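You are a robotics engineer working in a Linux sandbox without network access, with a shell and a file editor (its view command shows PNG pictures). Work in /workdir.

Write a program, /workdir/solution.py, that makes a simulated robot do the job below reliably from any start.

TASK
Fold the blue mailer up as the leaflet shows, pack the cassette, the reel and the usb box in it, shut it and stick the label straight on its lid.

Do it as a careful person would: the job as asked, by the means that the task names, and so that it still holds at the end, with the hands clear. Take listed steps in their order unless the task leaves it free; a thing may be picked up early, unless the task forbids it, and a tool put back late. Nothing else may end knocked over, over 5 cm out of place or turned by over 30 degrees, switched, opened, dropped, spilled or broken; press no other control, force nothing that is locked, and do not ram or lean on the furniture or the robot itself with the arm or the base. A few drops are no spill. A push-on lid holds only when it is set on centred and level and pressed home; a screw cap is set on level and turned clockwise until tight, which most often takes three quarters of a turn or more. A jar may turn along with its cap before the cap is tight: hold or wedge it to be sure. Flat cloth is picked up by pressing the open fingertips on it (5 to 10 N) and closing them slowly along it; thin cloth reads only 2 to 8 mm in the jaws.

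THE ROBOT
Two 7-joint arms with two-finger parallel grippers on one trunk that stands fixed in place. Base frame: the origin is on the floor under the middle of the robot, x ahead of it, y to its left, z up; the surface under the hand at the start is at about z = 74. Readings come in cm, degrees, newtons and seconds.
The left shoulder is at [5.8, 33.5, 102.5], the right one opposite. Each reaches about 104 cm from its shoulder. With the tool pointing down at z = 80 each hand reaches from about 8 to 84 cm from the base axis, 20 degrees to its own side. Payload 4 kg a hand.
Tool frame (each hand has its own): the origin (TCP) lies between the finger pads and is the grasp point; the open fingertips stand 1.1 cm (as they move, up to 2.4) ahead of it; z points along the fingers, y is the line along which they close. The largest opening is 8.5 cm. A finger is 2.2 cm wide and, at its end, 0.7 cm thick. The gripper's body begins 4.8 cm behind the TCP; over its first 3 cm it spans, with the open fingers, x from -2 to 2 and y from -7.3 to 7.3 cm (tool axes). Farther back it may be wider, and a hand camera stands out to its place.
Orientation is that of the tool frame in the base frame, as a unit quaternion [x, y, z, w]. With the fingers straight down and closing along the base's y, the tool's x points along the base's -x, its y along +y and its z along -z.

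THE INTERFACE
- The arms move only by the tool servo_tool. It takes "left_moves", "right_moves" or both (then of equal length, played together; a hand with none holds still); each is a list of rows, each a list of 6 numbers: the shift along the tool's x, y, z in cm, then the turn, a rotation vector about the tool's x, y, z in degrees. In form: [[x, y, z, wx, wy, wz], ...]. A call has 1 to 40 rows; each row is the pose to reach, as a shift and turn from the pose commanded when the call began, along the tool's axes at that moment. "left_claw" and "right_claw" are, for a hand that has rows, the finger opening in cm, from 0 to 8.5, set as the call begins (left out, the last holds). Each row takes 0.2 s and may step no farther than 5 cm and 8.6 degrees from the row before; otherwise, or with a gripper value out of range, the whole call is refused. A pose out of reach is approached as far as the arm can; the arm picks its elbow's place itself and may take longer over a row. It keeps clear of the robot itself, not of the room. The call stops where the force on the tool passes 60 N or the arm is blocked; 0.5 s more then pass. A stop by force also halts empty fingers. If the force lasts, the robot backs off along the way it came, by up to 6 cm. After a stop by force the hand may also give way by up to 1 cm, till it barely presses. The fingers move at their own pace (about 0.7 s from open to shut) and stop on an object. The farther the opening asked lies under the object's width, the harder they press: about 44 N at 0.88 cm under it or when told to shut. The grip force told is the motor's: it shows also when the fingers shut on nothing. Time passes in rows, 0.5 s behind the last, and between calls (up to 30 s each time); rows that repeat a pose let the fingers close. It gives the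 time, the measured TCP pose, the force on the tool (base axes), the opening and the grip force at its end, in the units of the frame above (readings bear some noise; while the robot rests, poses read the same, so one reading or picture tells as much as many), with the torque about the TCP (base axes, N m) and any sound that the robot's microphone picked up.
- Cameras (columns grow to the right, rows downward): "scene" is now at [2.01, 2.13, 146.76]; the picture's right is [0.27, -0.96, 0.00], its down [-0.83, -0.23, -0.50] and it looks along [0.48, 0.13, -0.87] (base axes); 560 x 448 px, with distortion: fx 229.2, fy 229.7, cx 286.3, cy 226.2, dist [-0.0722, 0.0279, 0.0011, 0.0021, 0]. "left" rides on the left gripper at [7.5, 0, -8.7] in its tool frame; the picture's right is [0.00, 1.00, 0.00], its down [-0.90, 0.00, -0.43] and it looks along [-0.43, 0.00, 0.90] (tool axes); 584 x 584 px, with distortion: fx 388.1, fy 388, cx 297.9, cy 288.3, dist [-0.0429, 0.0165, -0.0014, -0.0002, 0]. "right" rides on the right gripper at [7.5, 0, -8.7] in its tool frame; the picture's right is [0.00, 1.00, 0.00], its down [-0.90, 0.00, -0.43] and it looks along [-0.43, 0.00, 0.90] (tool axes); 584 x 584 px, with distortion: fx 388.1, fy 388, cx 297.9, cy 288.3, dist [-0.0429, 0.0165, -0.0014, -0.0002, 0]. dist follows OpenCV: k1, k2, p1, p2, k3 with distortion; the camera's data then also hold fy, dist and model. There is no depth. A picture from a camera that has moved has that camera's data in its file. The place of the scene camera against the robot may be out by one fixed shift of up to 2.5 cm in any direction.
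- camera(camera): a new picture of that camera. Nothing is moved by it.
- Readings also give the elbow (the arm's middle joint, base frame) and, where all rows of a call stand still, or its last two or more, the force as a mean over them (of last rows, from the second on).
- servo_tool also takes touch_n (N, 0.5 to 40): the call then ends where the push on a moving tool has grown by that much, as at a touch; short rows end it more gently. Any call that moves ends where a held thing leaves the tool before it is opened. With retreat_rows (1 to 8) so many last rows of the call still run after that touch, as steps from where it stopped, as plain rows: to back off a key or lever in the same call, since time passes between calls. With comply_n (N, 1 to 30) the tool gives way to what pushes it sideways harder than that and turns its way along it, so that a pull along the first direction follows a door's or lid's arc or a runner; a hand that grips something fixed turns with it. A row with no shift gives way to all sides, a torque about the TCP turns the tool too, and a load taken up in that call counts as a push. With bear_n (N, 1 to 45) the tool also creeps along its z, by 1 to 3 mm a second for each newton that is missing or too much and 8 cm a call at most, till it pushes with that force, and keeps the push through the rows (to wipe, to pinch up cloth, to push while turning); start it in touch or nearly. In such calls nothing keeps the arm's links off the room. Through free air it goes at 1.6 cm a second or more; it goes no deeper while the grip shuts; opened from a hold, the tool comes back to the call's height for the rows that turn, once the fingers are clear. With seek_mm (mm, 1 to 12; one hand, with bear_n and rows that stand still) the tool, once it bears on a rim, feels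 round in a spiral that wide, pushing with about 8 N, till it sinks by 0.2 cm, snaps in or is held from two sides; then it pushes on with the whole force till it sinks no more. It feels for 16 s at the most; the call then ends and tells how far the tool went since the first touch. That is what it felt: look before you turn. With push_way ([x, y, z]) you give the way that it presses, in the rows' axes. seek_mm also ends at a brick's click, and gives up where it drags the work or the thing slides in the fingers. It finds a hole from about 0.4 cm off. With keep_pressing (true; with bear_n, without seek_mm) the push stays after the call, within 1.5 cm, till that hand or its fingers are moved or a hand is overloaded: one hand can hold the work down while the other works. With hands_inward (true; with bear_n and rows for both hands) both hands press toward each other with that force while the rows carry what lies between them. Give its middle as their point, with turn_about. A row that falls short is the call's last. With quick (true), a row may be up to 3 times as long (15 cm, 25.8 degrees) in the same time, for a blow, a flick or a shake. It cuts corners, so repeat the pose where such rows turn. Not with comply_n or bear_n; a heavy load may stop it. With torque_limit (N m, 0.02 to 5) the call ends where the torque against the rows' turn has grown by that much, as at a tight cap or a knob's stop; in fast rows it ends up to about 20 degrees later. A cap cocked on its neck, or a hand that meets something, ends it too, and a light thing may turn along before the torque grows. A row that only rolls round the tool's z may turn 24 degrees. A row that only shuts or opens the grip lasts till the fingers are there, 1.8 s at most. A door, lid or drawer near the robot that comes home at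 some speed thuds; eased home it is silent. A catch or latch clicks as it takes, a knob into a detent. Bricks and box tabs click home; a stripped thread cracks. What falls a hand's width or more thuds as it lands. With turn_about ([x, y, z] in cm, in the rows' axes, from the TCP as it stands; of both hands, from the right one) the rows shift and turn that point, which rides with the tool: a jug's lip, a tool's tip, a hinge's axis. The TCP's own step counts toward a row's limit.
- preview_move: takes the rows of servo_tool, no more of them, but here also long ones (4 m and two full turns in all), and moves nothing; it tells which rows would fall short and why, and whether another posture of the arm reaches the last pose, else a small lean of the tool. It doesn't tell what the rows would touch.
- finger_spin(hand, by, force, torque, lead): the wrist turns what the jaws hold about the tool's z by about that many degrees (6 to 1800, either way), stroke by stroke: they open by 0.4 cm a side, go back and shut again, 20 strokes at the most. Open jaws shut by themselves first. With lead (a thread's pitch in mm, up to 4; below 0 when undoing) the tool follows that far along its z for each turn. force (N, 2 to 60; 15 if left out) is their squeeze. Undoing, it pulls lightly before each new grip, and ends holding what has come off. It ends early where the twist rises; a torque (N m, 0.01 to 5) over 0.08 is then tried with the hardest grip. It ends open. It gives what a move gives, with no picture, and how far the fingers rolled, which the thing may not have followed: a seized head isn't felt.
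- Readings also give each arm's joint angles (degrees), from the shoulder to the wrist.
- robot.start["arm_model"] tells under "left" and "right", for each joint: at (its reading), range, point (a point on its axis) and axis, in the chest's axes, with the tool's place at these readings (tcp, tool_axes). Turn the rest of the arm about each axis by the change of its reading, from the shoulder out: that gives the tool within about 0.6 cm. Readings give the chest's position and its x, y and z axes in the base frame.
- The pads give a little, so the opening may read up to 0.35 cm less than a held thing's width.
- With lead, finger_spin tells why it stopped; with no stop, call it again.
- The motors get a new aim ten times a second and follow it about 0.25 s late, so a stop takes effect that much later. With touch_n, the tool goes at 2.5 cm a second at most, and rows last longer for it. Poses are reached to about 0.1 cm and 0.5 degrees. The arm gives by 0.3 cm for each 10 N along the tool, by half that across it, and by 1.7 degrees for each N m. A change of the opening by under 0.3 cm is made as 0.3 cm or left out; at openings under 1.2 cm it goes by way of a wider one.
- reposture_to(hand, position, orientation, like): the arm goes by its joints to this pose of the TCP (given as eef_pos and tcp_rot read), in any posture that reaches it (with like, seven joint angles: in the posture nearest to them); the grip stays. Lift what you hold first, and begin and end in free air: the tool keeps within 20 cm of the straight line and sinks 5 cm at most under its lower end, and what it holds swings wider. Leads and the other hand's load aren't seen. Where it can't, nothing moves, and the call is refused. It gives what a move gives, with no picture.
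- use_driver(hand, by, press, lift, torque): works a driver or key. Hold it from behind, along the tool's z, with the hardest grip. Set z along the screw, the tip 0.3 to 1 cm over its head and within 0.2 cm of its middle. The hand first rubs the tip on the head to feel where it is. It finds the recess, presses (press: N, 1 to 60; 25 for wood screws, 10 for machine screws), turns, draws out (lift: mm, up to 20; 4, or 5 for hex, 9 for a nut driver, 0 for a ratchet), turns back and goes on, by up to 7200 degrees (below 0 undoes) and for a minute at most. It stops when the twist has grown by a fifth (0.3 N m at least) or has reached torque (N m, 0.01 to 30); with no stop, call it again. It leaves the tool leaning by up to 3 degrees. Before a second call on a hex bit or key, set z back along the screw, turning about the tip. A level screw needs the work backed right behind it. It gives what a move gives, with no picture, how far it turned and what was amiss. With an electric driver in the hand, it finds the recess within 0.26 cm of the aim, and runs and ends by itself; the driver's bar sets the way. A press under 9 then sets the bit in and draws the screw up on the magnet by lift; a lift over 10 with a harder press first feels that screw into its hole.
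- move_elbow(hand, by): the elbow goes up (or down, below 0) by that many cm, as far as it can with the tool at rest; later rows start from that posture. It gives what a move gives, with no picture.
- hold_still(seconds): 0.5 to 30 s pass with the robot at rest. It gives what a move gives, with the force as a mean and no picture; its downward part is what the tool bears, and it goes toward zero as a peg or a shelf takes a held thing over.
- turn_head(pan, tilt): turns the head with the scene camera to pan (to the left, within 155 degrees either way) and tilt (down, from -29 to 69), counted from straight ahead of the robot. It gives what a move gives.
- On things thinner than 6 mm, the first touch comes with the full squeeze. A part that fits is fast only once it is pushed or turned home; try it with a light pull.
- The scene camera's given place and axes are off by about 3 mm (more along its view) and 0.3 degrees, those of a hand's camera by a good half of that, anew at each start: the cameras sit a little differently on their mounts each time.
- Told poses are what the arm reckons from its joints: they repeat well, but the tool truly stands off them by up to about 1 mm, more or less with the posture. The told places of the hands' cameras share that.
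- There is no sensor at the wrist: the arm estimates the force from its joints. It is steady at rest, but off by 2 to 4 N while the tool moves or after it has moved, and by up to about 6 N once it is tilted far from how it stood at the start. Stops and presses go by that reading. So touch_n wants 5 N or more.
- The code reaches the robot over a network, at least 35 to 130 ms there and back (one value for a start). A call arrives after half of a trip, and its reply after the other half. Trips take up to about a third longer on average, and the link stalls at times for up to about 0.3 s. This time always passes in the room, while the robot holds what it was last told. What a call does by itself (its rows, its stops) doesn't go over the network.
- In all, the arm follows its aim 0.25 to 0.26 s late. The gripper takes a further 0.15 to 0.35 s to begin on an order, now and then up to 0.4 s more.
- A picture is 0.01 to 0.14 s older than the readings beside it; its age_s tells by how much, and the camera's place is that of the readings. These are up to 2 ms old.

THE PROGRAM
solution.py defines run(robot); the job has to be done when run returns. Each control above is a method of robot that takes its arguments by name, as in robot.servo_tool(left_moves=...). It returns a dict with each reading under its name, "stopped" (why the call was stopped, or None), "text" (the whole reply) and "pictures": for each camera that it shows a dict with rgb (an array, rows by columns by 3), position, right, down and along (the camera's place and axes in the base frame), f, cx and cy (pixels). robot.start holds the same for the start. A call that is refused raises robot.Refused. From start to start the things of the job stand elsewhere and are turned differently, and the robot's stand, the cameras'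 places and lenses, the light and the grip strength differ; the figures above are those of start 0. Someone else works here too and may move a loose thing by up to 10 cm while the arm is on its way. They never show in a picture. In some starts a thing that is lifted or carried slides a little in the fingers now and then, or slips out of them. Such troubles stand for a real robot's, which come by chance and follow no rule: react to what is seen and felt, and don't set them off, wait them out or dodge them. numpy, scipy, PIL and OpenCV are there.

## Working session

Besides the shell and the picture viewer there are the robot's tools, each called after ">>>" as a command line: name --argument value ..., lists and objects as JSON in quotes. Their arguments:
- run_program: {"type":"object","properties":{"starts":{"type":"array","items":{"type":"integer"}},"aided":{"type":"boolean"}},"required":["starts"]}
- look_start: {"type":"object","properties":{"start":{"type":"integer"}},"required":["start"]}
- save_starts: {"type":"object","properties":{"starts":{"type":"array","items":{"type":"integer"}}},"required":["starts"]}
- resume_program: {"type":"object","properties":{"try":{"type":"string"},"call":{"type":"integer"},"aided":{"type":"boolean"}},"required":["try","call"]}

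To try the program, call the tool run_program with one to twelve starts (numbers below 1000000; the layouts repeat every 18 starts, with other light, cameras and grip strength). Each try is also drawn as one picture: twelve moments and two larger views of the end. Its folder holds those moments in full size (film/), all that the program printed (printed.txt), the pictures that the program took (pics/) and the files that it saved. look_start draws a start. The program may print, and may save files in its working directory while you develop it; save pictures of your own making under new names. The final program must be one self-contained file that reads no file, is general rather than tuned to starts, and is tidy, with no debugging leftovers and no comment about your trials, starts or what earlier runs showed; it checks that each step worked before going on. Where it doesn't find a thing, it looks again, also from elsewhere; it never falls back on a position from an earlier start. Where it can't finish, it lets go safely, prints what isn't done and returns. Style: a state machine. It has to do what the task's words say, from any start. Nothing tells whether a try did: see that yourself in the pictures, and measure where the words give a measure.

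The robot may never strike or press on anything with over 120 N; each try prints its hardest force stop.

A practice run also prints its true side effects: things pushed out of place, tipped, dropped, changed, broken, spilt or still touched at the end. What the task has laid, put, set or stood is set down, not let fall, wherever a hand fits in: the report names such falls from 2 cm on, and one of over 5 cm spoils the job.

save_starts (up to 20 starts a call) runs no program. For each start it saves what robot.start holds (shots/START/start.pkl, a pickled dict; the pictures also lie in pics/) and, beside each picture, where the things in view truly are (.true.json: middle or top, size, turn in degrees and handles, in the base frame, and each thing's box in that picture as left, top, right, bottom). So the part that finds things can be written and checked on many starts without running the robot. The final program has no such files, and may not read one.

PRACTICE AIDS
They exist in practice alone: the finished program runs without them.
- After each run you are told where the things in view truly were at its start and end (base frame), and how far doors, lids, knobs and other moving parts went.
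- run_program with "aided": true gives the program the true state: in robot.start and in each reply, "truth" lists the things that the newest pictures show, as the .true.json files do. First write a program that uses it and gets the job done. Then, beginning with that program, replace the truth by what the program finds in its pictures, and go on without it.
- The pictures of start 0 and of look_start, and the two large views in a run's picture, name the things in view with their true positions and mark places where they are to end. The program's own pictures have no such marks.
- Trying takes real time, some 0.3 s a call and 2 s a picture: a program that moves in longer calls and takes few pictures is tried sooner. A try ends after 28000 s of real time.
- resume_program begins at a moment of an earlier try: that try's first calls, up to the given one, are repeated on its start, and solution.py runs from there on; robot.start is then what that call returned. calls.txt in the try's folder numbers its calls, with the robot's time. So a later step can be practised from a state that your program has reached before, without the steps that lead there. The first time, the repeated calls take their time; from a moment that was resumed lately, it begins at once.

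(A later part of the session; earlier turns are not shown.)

```bash
cd /workdir/src; wc -l *.py; cat mk.sh dev.sh; cat a_base.py b_hands.py
```

```text
   136 a_base.py
   145 b_hands.py
    93 c_mailer.py
   239 d_sight.py
   143 e_table.py
   157 f_plan.py
   111 fake.py
    74 fake2.py
   213 g_body.py
   562 h_job.py
    13 p1.py
     7 sub.py
    45 x_dev.py
   103 x_hook.py
     2 x_opt.py
  2043 total
#!/bin/sh
# usage: mk.sh [dev file...]  (joined after the program)
cd /workdir/src && cat a_base.py b_hands.py c_mailer.py d_sight.py e_table.py f_plan.py g_body.py h_job.py "$@" > ../solution.py && python3 -m py_compile ../solution.py
#!/bin/sh
# usage: dev.sh "override=True, stop='pack'" [run folder, state index]   builds solution.py with the hook
cd /workdir/src && python3 - "$@" <<'P'
import sys,pickle,zlib,base64
s=f'OPT.update({sys.argv[1]})\n'
if len(sys.argv)>2:
    st=pickle.load(open(f'/workdir/runs/{sys.argv[2]}/dev.pkl','rb'))['states'][int(sys.argv[3])]
    s+=f"OPT['resume'] = {base64.b64encode(zlib.compress(pickle.dumps(st))).decode()!r}\n"; print('resume at call',st['call'],st['state'])
open('x_opt.py','w').write(s)
P
./mk.sh x_hook.py x_opt.py
import math
import re
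from collections import Counter

import numpy as np
import cv2
from scipy.spatial.transform import Rotation as Rot

TABLE = 74.0
SIDE = {'left': -1, 'right': 1}
CAM_AT = np.array([7.5, 0, -8.7])
CAM_AXES = np.array([[0, 1, 0], [-0.9023, 0, -0.4311], [-0.4311, 0, 0.9023]]).T
UP = np.array([0, 0, 1.0])
JOINT_STIFFNESS = np.array([115e3] * 4 + [60e3] * 3)
TOOL_GIVE = np.diag([0.015, 0.015, 0.03])


class Failed(Exception):
    """A step that did not work."""


def vec(*v):
    return np.array(v, float)


def unit(v):
    v = np.asarray(v, float)
    return v / np.linalg.norm(v)


def wrap(a, about=0.0, period=360.0):
    return (a - about + period / 2) % period - period / 2 + about


def turn(axis, deg):
    return cv2.Rodrigues(np.asarray(axis, float) * math.radians(deg))[0]


def heading(deg):
    return vec(math.cos(math.radians(deg)), math.sin(math.radians(deg)), 0)


def tool(lean_x, lean_y, camera):
    """Tool axes: the wrist leans toward +x and +y by these degrees, the camera stands at that heading."""
    return turn((-lean_y, lean_x, 0), 1) @ turn(UP, camera) @ np.diag([1.0, -1, -1])


def facing(way, camera):
    """Tool axes with the fingers along this way and the camera on that side."""
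    z = unit(way)
    x = unit(camera - (camera @ z) * z)
    return np.array([x, np.cross(z, x), z]).T


def untool(R, hand):
    """The arguments of tool() for these axes, with the heading in the range that this wrist can turn through."""
    up = -R[:, 2]
    size = math.hypot(up[0], up[1])
    lean = up[:2] / max(size, 1e-9) * math.degrees(math.atan2(size, up[2]))
    x = turn((-lean[1], lean[0], 0), -1) @ R[:, 0]
    return vec(*lean, wrap(math.degrees(math.atan2(x[1], x[0])), 60 * SIDE[hand]))


def tip_length(opening):
    """How far the fingertips stand ahead of the TCP."""
    return math.sqrt(5.715 ** 2 - (opening / 2 - 0.53) ** 2) - 3.3


def corner(R, way, opening=0.0):
    """The point of the fingertips, in tool axes, that lies farthest along a direction."""
    d = np.clip(8 * R.T @ way, -1, 1)
    return vec(1.1 * d[0], (opening / 2 + 0.7) * d[1], tip_length(opening))


def ramp(x, xs, ys):
    return float(np.interp(x, xs, ys))


def other(hand):
    return 'left' if hand == 'right' else 'right'


def gripper_balls(pose, opening):
    """Balls (x, y, z, radius) that cover a gripper with its camera, some 0.6 cm too large."""
    w = opening / 2
    finger = (w + 0.4, 1.4, 1.4), (w + 0.5, -0.3, 1.6), (w + 1.3, -2.4, 2.2), (w / 2 + 2.8, -4.6, 2.6), (3.8 + 0.28 * w, -7.4, 3)
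    shape = np.array([(0, s * y, z, r) for s in (-1, 1) for y, z, r in finger] + [(0, 0, z, 4.8) for z in range(-9, -30, -4)]
                     + [(8.3, 0, -9.7, 2.8), (5, 2, -15, 4), (5, -2, -15, 4)])
    return np.c_[shape[:, :3] @ pose[1].T + pose[0], shape[:, 3]]


def arm_span(hand, pose):
    """From the wrist's centre to the shoulder, with the tool at this pose."""
    return vec(5.8, -33.5 * SIDE[hand], 102.5) - pose[0] + 31 * pose[1][:, 2]


def twist(hand, span, camera):
    """How far the camera's heading lies from the way that the arm points, toward the end of the wrist's range at 180."""
    return SIDE[hand] * (camera - np.degrees(np.arctan2(-span[1], -span[0])))


def steepness(span):
    """How steeply the upper arm has to rise, with the elbow up. Near upright the shoulder's joints wind up."""
    size = np.linalg.norm(span)
    return math.degrees(math.acos(min(1, (size ** 2 + 778) / (84 * size))) - math.asin(span[2] / size))


def in_reach(hand, pose):
    """The pose, leaning about its fingertips by as little as the arm needs to get there."""
    p, R = pose
    tip = p + 2 * R[:, 2]
    for _ in range(120):
        span = arm_span(hand, (p, R))
        size = np.linalg.norm(span)
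        if 25.5 < size < 72.2 and steepness(span) < 80:
            break
        R = turn(unit(np.cross(span, R[:, 2])), math.copysign(0.3, size - 65)) @ R
        p = tip - 2 * R[:, 2]
    return p, R


def viewing(hand, target, distance, lean, camera):
    """A pose in reach in which the hand's camera has the target in the part of its picture that the fingers leave free."""
    lean, camera = vec(*lean), wrap(camera, 60 * SIDE[hand])
    for _ in range(80):
        R = tool(*lean, camera)
        p = target - R @ (CAM_AT + distance * vec(-0.26, 0, 0.966))
        span = arm_span(hand, (p, R))
        size = np.linalg.norm(span)
        if not 30 < size < 69 or steepness(span) > 76:
            lean += unit(span[:2]) * np.sign(size - 65)
        elif twist(hand, span, camera) > 165:
            camera -= 2 * SIDE[hand]
        else:
            break
    return p, R


class Hands:
    """Moves the arms along poses (position, axes) given in the base frame."""

    def __init__(self, robot):
        self.robot = robot
        self.last = dict(robot.start)
        self.aim = {h: self.pose(h) for h in SIDE}
        self.carrying, self.heard = False, ''

    def pose(self, hand):
        return vec(*self.last[hand + '_eef_pos']), Rot.from_quat(self.last[hand + '_tcp_rot']).as_matrix()

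    def force(self, hand):
        return vec(*self.last[hand + '_wrist_force'])

    def opening(self, hand):
        return self.last[hand + '_gripper_width']

    def lag(self, hand):
        return self.pose(hand)[0] - self.aim[hand][0]

    def softness(self, hand):
        """The matrix that takes a force on the fingertips to how far they give."""
        model = self.robot.start['arm_model'][hand]
        R, t, points, axes = np.eye(3), np.zeros(3), [], []
        for now, then, point, axis in zip(self.last[hand + '_joint angles'], model['at'], model['point'], model['axis']):
            points.append(R @ point + t)
            axes.append(R @ axis)
            E = turn(unit(axis), now - then)
            R, t = R @ E, t + R @ (point - E @ point)
        J = np.cross(axes, R @ model['tcp'] + t - np.array(points)).T
        axes = self.aim[hand][1]
        return J @ np.diag(1 / JOINT_STIFFNESS) @ J.T + axes @ TOOL_GIVE @ axes.T

    def load(self, hand):
        """The force on the tool, told from how far it stands off its aim."""
        return np.linalg.solve(self.softness(hand), self.lag(hand))

    def pushing(self, hand, pose, force):
        """The aim that makes the tool, stopped at this pose, push with this force."""
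        return pose[0] + self.softness(hand) @ force, pose[1]

    def rows(self, hand, poses, step):
        """Steps through the poses, turning by lean and heading so that the wrist keeps within its range."""
        out = [self.aim[hand]]
        for p1, R1 in poses:
            (p0, R0), n = out[-1], 1
            a0, a1 = untool(R0, hand), untool(R1, hand)
            while True:
                leg = out[-1:] + [in_reach(hand, (p0 + (p1 - p0) * k / n, tool(*(a0 + (a1 - a0) * k / n)))) for k in range(1, n + 1)]
                worst = max(max(np.linalg.norm(q - p) / min(step, 4.8), np.linalg.norm(cv2.Rodrigues(R.T @ S)[0]) / 0.14) for (p, R), (q, S) in zip(leg, leg[1:]))
                if worst < 1.001 and n >= abs(a1[2] - a0[2]) / 8 or n > 150:
                    break
                n = max(n + 1, math.ceil(n * min(worst, 3) - 0.01))
            out += leg[1:]
        return out[1:]

    def move(self, paths, claws=None, step=4.0, rest=0, **how):
        """Runs each hand through its poses; returns why it stopped early, or None."""
        rows = {h: self.rows(h, poses, step) for h, poses in paths.items()}
        n = max(map(len, rows.values())) + rest
        rows = {h: r + r[-1:] * (n - len(r)) for h, r in rows.items()}
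        claws = {h + '_claw': float(w) for h, w in (claws or {}).items() if w is not None}
        while n:
            size = min(n, 40)
            for h, r in rows.items():
                for k in range(1, size):
                    if np.trace(self.aim[h][1].T @ r[k][1]) < -0.8:
                        size = k
                        break
            args = {}
            for h, r in rows.items():
                p0, R0 = self.aim[h]
                args[h + '_moves'] = [[*map(float, R0.T @ (p - p0)), *map(float, Rot.from_matrix(R0.T @ R).as_rotvec(degrees=True))]
                                      for p, R in r[:size]]
            self.last.update(self.robot.servo_tool(**args, **claws, **how))
            self.heard += ' '.join(re.findall('heard.*', self.last['text']))
            why = self.last['stopped'] or ('out of reach' if 'out of reach' in self.last['text'] else None)
            if why:
                aims, self.aim = self.aim, {h: self.pose(h) for h in SIDE}
                slid = not self.carrying and re.search(r'row (\d+).*held thing left', why)
                return self.move({h: rows[h][int(slid[1]) - 1:] if h in rows else [aims[h]] for h in SIDE}, step=step, **how) if slid else why
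            for h in rows:
                self.aim[h], rows[h] = rows[h][size - 1], rows[h][size:]
            n, claws = n - size, {}
        return None

    def go(self, hand, *poses, claw=None, **how):
        why = self.move({hand: poses}, {hand: claw}, **how)
        if why:
            raise Failed(f'the {hand} hand was stopped: {why}')

    def both(self, left, right, claws=(None, None), **how):
        why = self.move({'left': left, 'right': right}, dict(zip(SIDE, claws)), **how)
        if why:
            raise Failed(f'the hands were stopped: {why}')

    def press(self, hand, pose, way, force):
        """Pushes on what the fingertips meet at about this pose, feeding on till the force is there. Returns where they stand."""
        p, R = self.pushing(hand, pose, force * way)
        for _ in range(4):
            self.go(hand, (p, R), step=0.7, rest=1)
            short = force + self.load(hand) @ way
            if short < 2:
                break
            p, R = self.pushing(hand, (p, R), (short + 1) * way)
        return self.pose(hand)[0]

    def settle(self):
        """With the hands at rest in free air: takes them to be aimed where they stand."""
        self.aim = {h: self.pose(h) if np.linalg.norm(self.lag(h)) > 0.25 else self.aim[h] for h in SIDE}

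    def wound(self, hand):
        shoulder, lift = self.last[hand + '_joint angles'][:2]
        return abs(shoulder) > 110 or lift < -15

    def raised(self, hand, height):
        """The present aim, moved straight up to at least this height over the table."""
        p, R = self.aim[hand]
        return vec(p[0], p[1], max(p[2], TABLE + height)), R

    def reposture(self, hand, pose, joints):
        """Takes the arm to a pose, by its joints if they stand far from these."""
        if abs(vec(*self.last[hand + '_joint angles']) - joints).max() > 60:
            self.last.update(self.robot.reposture_to(hand=hand, position=pose[0].tolist(), orientation=Rot.from_matrix(pose[1]).as_quat().tolist(), like=joints))
            self.aim[hand] = self.pose(hand)
        self.go(hand, pose)

    def turn_head(self, pan):
        self.last.update(self.robot.turn_head(pan=pan, tilt=58))

    def wait(self, seconds):
        self.last.update(self.robot.hold_still(seconds=seconds))

    def balls(self, hand):
        """Balls (x, y, z, radius) that cover the gripper and the arm."""
        p, R = self.pose(hand)
        arm = np.linspace(p - 31 * R[:, 2], vec(*self.last[hand + '_elbow']), 9)
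        return np.vstack([gripper_balls((p, R), self.opening(hand)), np.c_[arm, np.full(9, 7.0)]])

    def picture(self, camera):
        self.last.update(self.robot.camera(camera=camera))
        return self.last['pictures'][camera]
```

```bash
cd /workdir/src; cat g_body.py
```

```text
HOME = {hand: (vec(46, -35 * s, TABLE + 30), tool(0, 0, 130 * s)) for hand, s in SIDE.items()}
HOME_JOINTS = [-10, 15, -15, 88, 4, 77, 130]
PACKING = {'usb box': (-2.2, 0), 'cassette': (1.8, 0), 'reel': (1.6, 1)}


class Worker:
    """What the robot knows of the work, and the looks and small moves that the steps share."""

    def __init__(self, robot):
        self.hands = Hands(robot)
        self.trims = {camera: np.zeros(7) for camera in TRIM_SPREAD}
        self.mailer = self.table = self.places = self.scene = self.held = self.skew = None
        self.items, self.parked, self.packed = {}, set(), []
        self.expected, self.fixed = {}, set()

    def view(self, camera):
        b = self.hands
        return View(camera, b.picture(camera), np.vstack([b.balls(hand) for hand in SIDE if hand != camera]), self.trims)

    def go_home(self):
        b = self.hands
        b.both(*[[b.raised(hand, 24)] for hand in SIDE], (0, 0))
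        for hand in SIDE:
            b.reposture(hand, HOME[hand], HOME_JOINTS)
        b.settle()

    def look(self):
        """Both hands stand back, and the mailer is found again, with the folds that the step was expected to change."""
        b, M = self.hands, self.mailer
        if any(map(b.wound, SIDE)):
            self.go_home()
        flat = M.folded(self.expected).folds['back'] < 45
        poses = [viewing(hand, M.point(0, 5 * flat, 4), 36, (-4, -38 * s), 142 * s) for hand, s in SIDE.items()]
        b.both([poses[0]], [poses[1]], (0, 0), rest=1)
        b.settle()
        self.mailer = find_mailer([self.view(camera) for camera in self.trims], M, self.expected, self.fixed).folded({'base': 0})
        self.expected = {}

    def find_items(self):
        """Looks for the items that are not yet packed: from the head, then at each spot from the right hand; if need be, once more."""
        b, wanted, fits = self.hands, set(ITEMS) - set(self.packed), []
        self.go_home()
        self.scene = self.view('scene')
        tops = lambda view, least: [spot + (view.eye - spot) * (1, 1, 0) / 80 + ITEM_HEIGHT * UP for spot in self.table.spots(view, self.mailer, least)]
        spots = tops(self.scene, 0.33) + [middle for middle, _ in self.items.values()]
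        for again in False, True:
            for top in spots:
                if all(np.linalg.norm(top - middle) > 3.5 or score < 0.2 for score, _, middle, _ in fits):
                    pose = viewing('right', top, 30, (-11, 5), 150 - 40 * again)
                    b.go('right', b.raised('right', 26), (vec(*pose[0][:2], TABLE + 26), pose[1]), pose, rest=1)
                    views = [self.scene, self.view('right')]
                    for name in wanted:
                        middle, yaw, score = fit_item(views, name, top, 2.8)
                        fits.append((score, name, middle, yaw))
            b.go('right', b.raised('right', 26))
            self.items = {}
            for score, name, middle, yaw in sorted(fits, key=lambda fit: -fit[0]):
                if score > 0.14 and name not in self.items and all(np.linalg.norm(middle - m) > 3.5 for m, _ in self.items.values()):
                    self.items[name] = middle, yaw
            if again or len(self.items) == len(wanted):
                return
            self.go_home()
            b.turn_head(-22)
            spots = tops(self.view('scene'), 0.18)
            b.turn_head(3)

    def in_box(self, name):
        """Whether the right hand's camera, from above, sees the item in the tray."""
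        b, M = self.hands, self.mailer
        pose = viewing('right', M.point(0, 0), 30, (-14, 0), 180)
        b.go('right', b.raised('right', 26), self.beside(pose, 24), pose, rest=1)
        view = self.view('right')
        b.go('right', self.beside(pose, 24))
        return max(fit_item([view], name, M.point(x, 0, CARD + k * ITEM_HEIGHT), 2.8)[2] for x in (-3, 3) for k in (1, 2)) > 0.2

    def solids(self, but, box=None):
        """What the right hand has to miss when it takes an item: now, or with the box standing so."""
        M = box or self.mailer
        solids = [(vec(self.table.far + 5, 0, TABLE), 0, vec(5, 200, 11.5))]
        solids += [(middle, yaw, vec(*ITEMS[name].max(0), 0)) for name, (middle, yaw) in self.items.items() if name != but]
        if box or M.folds['back'] > 45:
            solids += [(M.point(0, 0), M.yaw, vec(9.5, 5.8, 6.7)), (M.point(0, 7, 12), M.yaw, vec(13.8, 1.5, 5.5)), (M.point(0, 8, 20), M.yaw, vec(8, 1.5, 3.5))]
        return solids

    def beside(self, pose, height):
        """A pose at this height from which the right hand passes the standing box and the fence."""
        M, (p, R) = self.mailer, pose
        x, y, _ = (p - M.point(0, 0)) @ M.frame()[0]
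        p = M.point(max(x, 23), y) if M.folds['back'] > 45 else p
        p = vec(min(p[0], self.table.far - 11), p[1], TABLE + height + 2.4)
        return p, turn(UP, min(0, 160 - twist('right', arm_span('right', (p, R)), untool(R, 'right')[2]))) @ R

    def take(self, name):
        """Checks that the item still lies where it did, and grips it. Returns the grasp's pitch and extra height."""
        b, width = self.hands, item_width(name)
        for looked in False, True:
            middle, yaw = self.items[name]
            grasp = best_grasp(name, middle, yaw, self.solids(name))
            if not grasp:
                raise Failed(f'the {name} lies out of the fingers\' reach')
            p, R = holding(middle, *grasp, name)
            if not looked:
                high = vec(*p[:2], TABLE + 26), R
                b.go('right', self.beside(b.aim['right'], 20), self.beside(high, 20), (p - 12 * R[:, 2], R), claw=width + 1.8, rest=1)
                view = self.view('right')
                middle, yaw, _ = fit_item([self.scene, view], name, middle, 0.9)
                if fit_slab([view], ITEMS[name], ITEM_HEIGHT, middle, 0.3, [yaw])[2] < 0.1:
                    self.items = {}
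                    raise Failed(f'the {name} is no longer where it was')
                self.items[name] = middle, yaw
        b.go('right', (p - 10 * R[:, 2], R), (p - 3 * R[:, 2], R))
        self.items.pop(name)
        b.go('right', (p, R), touch_n=12, step=1, rest=1)
        b.go('right', (p, R), claw=width - 0.3, rest=6)
        if abs(b.opening('right') - width) > 0.45 or b.last['right_grip_force'] < 8:
            raise Failed(f'the fingers did not get the {name}')
        self.held, b.carrying = (name, (p, R)), True
        return grasp[1], 3 * abs(R[2, 1])

    def set_down(self, pose, slack=100.0):
        """Lowers the held item to this pose, or till it bears on something no higher than the slack, and opens the fingers."""
        b, name = self.hands, self.held[0]
        b.move({'right': [pose]}, touch_n=10, step=0.7, rest=1)
        if b.opening('right') < item_width(name) - 1:
            raise Failed(f'the {name} slipped out of the fingers')
        if b.aim['right'][0][2] - pose[0][2] > slack:
            raise Failed(f'the {name} met something on its way down')
        self.held, b.carrying = None, False
        b.go('right', b.aim['right'], claw=item_width(name) + 0.8, rest=4)

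    def hold(self, hand, x, y, R, force=22, brace=(0, 0), via=()):
        """Presses the shut fingers on the card at this place of the mailer's frame."""
        b, M = self.hands, self.mailer
        on = M.tip_at(x, y, CARD, R)
        b.go(hand, *via, M.tip_at(x, y, 0.9, R), on, b.pushing(hand, on, -force / 2 * UP), b.pushing(hand, on, M.way(*brace, -force)), rest=1)

    def hold_tray(self, hand):
        M, s = self.mailer, SIDE[hand]
        R = M.tool(13 * s, -1, -90 - 45 * s)
        self.hold(hand, 2.8 * s, 0.3, R, via=[M.tip_at(5 * s, -3, 15, R), M.tip_at(3 * s, -0.7, 9, R), M.tip_at(2.8 * s, 0.1, 4, R)])

    def let_go(self, hand, *via):
        p, R = self.hands.pose(hand)
        self.hands.go(hand, (p, R), (p + 1.5 * UP, R), *via)

    def leave_tray(self, hand):
        M, s, R = self.mailer, SIDE[hand], self.hands.aim[hand][1]
        self.let_go(hand, M.tip_at(3 * s, -0.7, 9, R), M.tip_at(6 * s, -3, 14, R), M.tip_at(14 * s, -4, 16, R))

    def floor(self, hand):
        """How much higher than reckoned the upright fingers, which press lightly, have met the table."""
        b = self.hands
        return float(np.clip(b.pose(hand)[0][2] - tip_length(0) - TABLE, -0.15, 0.15)) if b.load(hand)[2] > 2 else 0.0

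    def pry(self, hand, edge, inward, force, angles):
        """Pushes the fingertips against a card's edge on the table and lifts it by friction along edge(angle)."""
        b = self.hands
        p, R = edge(0)
        b.go(hand, (p - 1.5 * inward + 1.5 * UP, R), (p - inward + 0.3 * UP, R), (p - inward - 0.22 * UP, R), rest=2)
        base = (self.floor(hand) - 0.05) * UP
        at = b.press(hand, b.pushing(hand, (p + base, R), -3 * UP), inward, force)
        shift = (at - p) * (1, 1, 0) + base + b.softness(hand) @ (force * inward)
        b.go(hand, *[(edge(a)[0] + shift + min(a / 60, 0.12) * inward, R) for a in angles], rest=4)

    def wall_grip(self, hand, mailer, height=3.2):
        R = mailer.tool(0, -14)
        return mailer.point(8.98 * SIDE[hand], -2.4, height) - R[:, 2] * tip_length(1), R

    def grip_wall(self, hand):
        b, M = self.hands, self.mailer
        p, R = self.wall_grip(hand, M, 9)
        b.go(hand, (p + M.way(6 * SIDE[hand], -3, 3), R), (p, R), self.wall_grip(hand, M), claw=3.2, rest=1)
        b.go(hand, b.aim[hand], claw=0.3, rest=5)
        if not 0.5 < b.opening(hand) < 1.6:
            raise Failed(f'the {hand} hand did not get the side wall')

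    def leave_wall(self, hand):
        b = self.hands
        p, R = b.aim[hand]
        b.go(hand, (p, R), claw=3, rest=2)
        b.go(hand, (p - 6 * R[:, 2], R), (p - 6 * R[:, 2] + self.mailer.way(10 * SIDE[hand], -2, 4), R))

    def off_place(self, goal, slack):
        M = self.mailer
        return max(abs(M.x - goal.x), abs(M.y - goal.y), abs(wrap(M.yaw - goal.yaw)) / 4) > slack

    def shift(self, hand, goal):
        """Takes the tray to the goal by a finished side wall."""
        b = self.hands
        self.grip_wall(hand)
        b.go(hand, self.wall_grip(hand, goal, 3.25), step=1.5, rest=1)
        self.mailer = goal
        self.leave_wall(hand)
        self.look()

    def back_off(self):
        """After a trouble: puts a held item back, frees both hands and lifts them clear."""
        b = self.hands
        b.aim = {hand: b.pose(hand) for hand in SIDE}
        if self.held and b.opening('right') > item_width(self.held[0]) - 1:
            (p, R), now = self.held[1], b.raised('right', 12)
            b.move({'right': [now, self.beside(now, 9.6), self.beside((p, R), 4), (p + 3.5 * UP, R)]}, step=3)
            self.set_down((p - UP, R))
        self.held, b.carrying = None, False
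        for hand in sorted(SIDE, key=lambda hand: b.force(hand)[2]):
            p, R = b.aim[hand]
            if b.last[hand + '_grip_force'] > 5 and b.opening(hand) > 0.2:
                b.move({hand: [(p, R)]}, {hand: min(8.5, b.opening(hand) + 1.5)}, rest=4)
            if p[2] < TABLE + 22:
                b.move({hand: [(p - 7 * R[:, 2], R)]}, step=2)
                b.move({hand: [b.raised(hand, 26)]})
```

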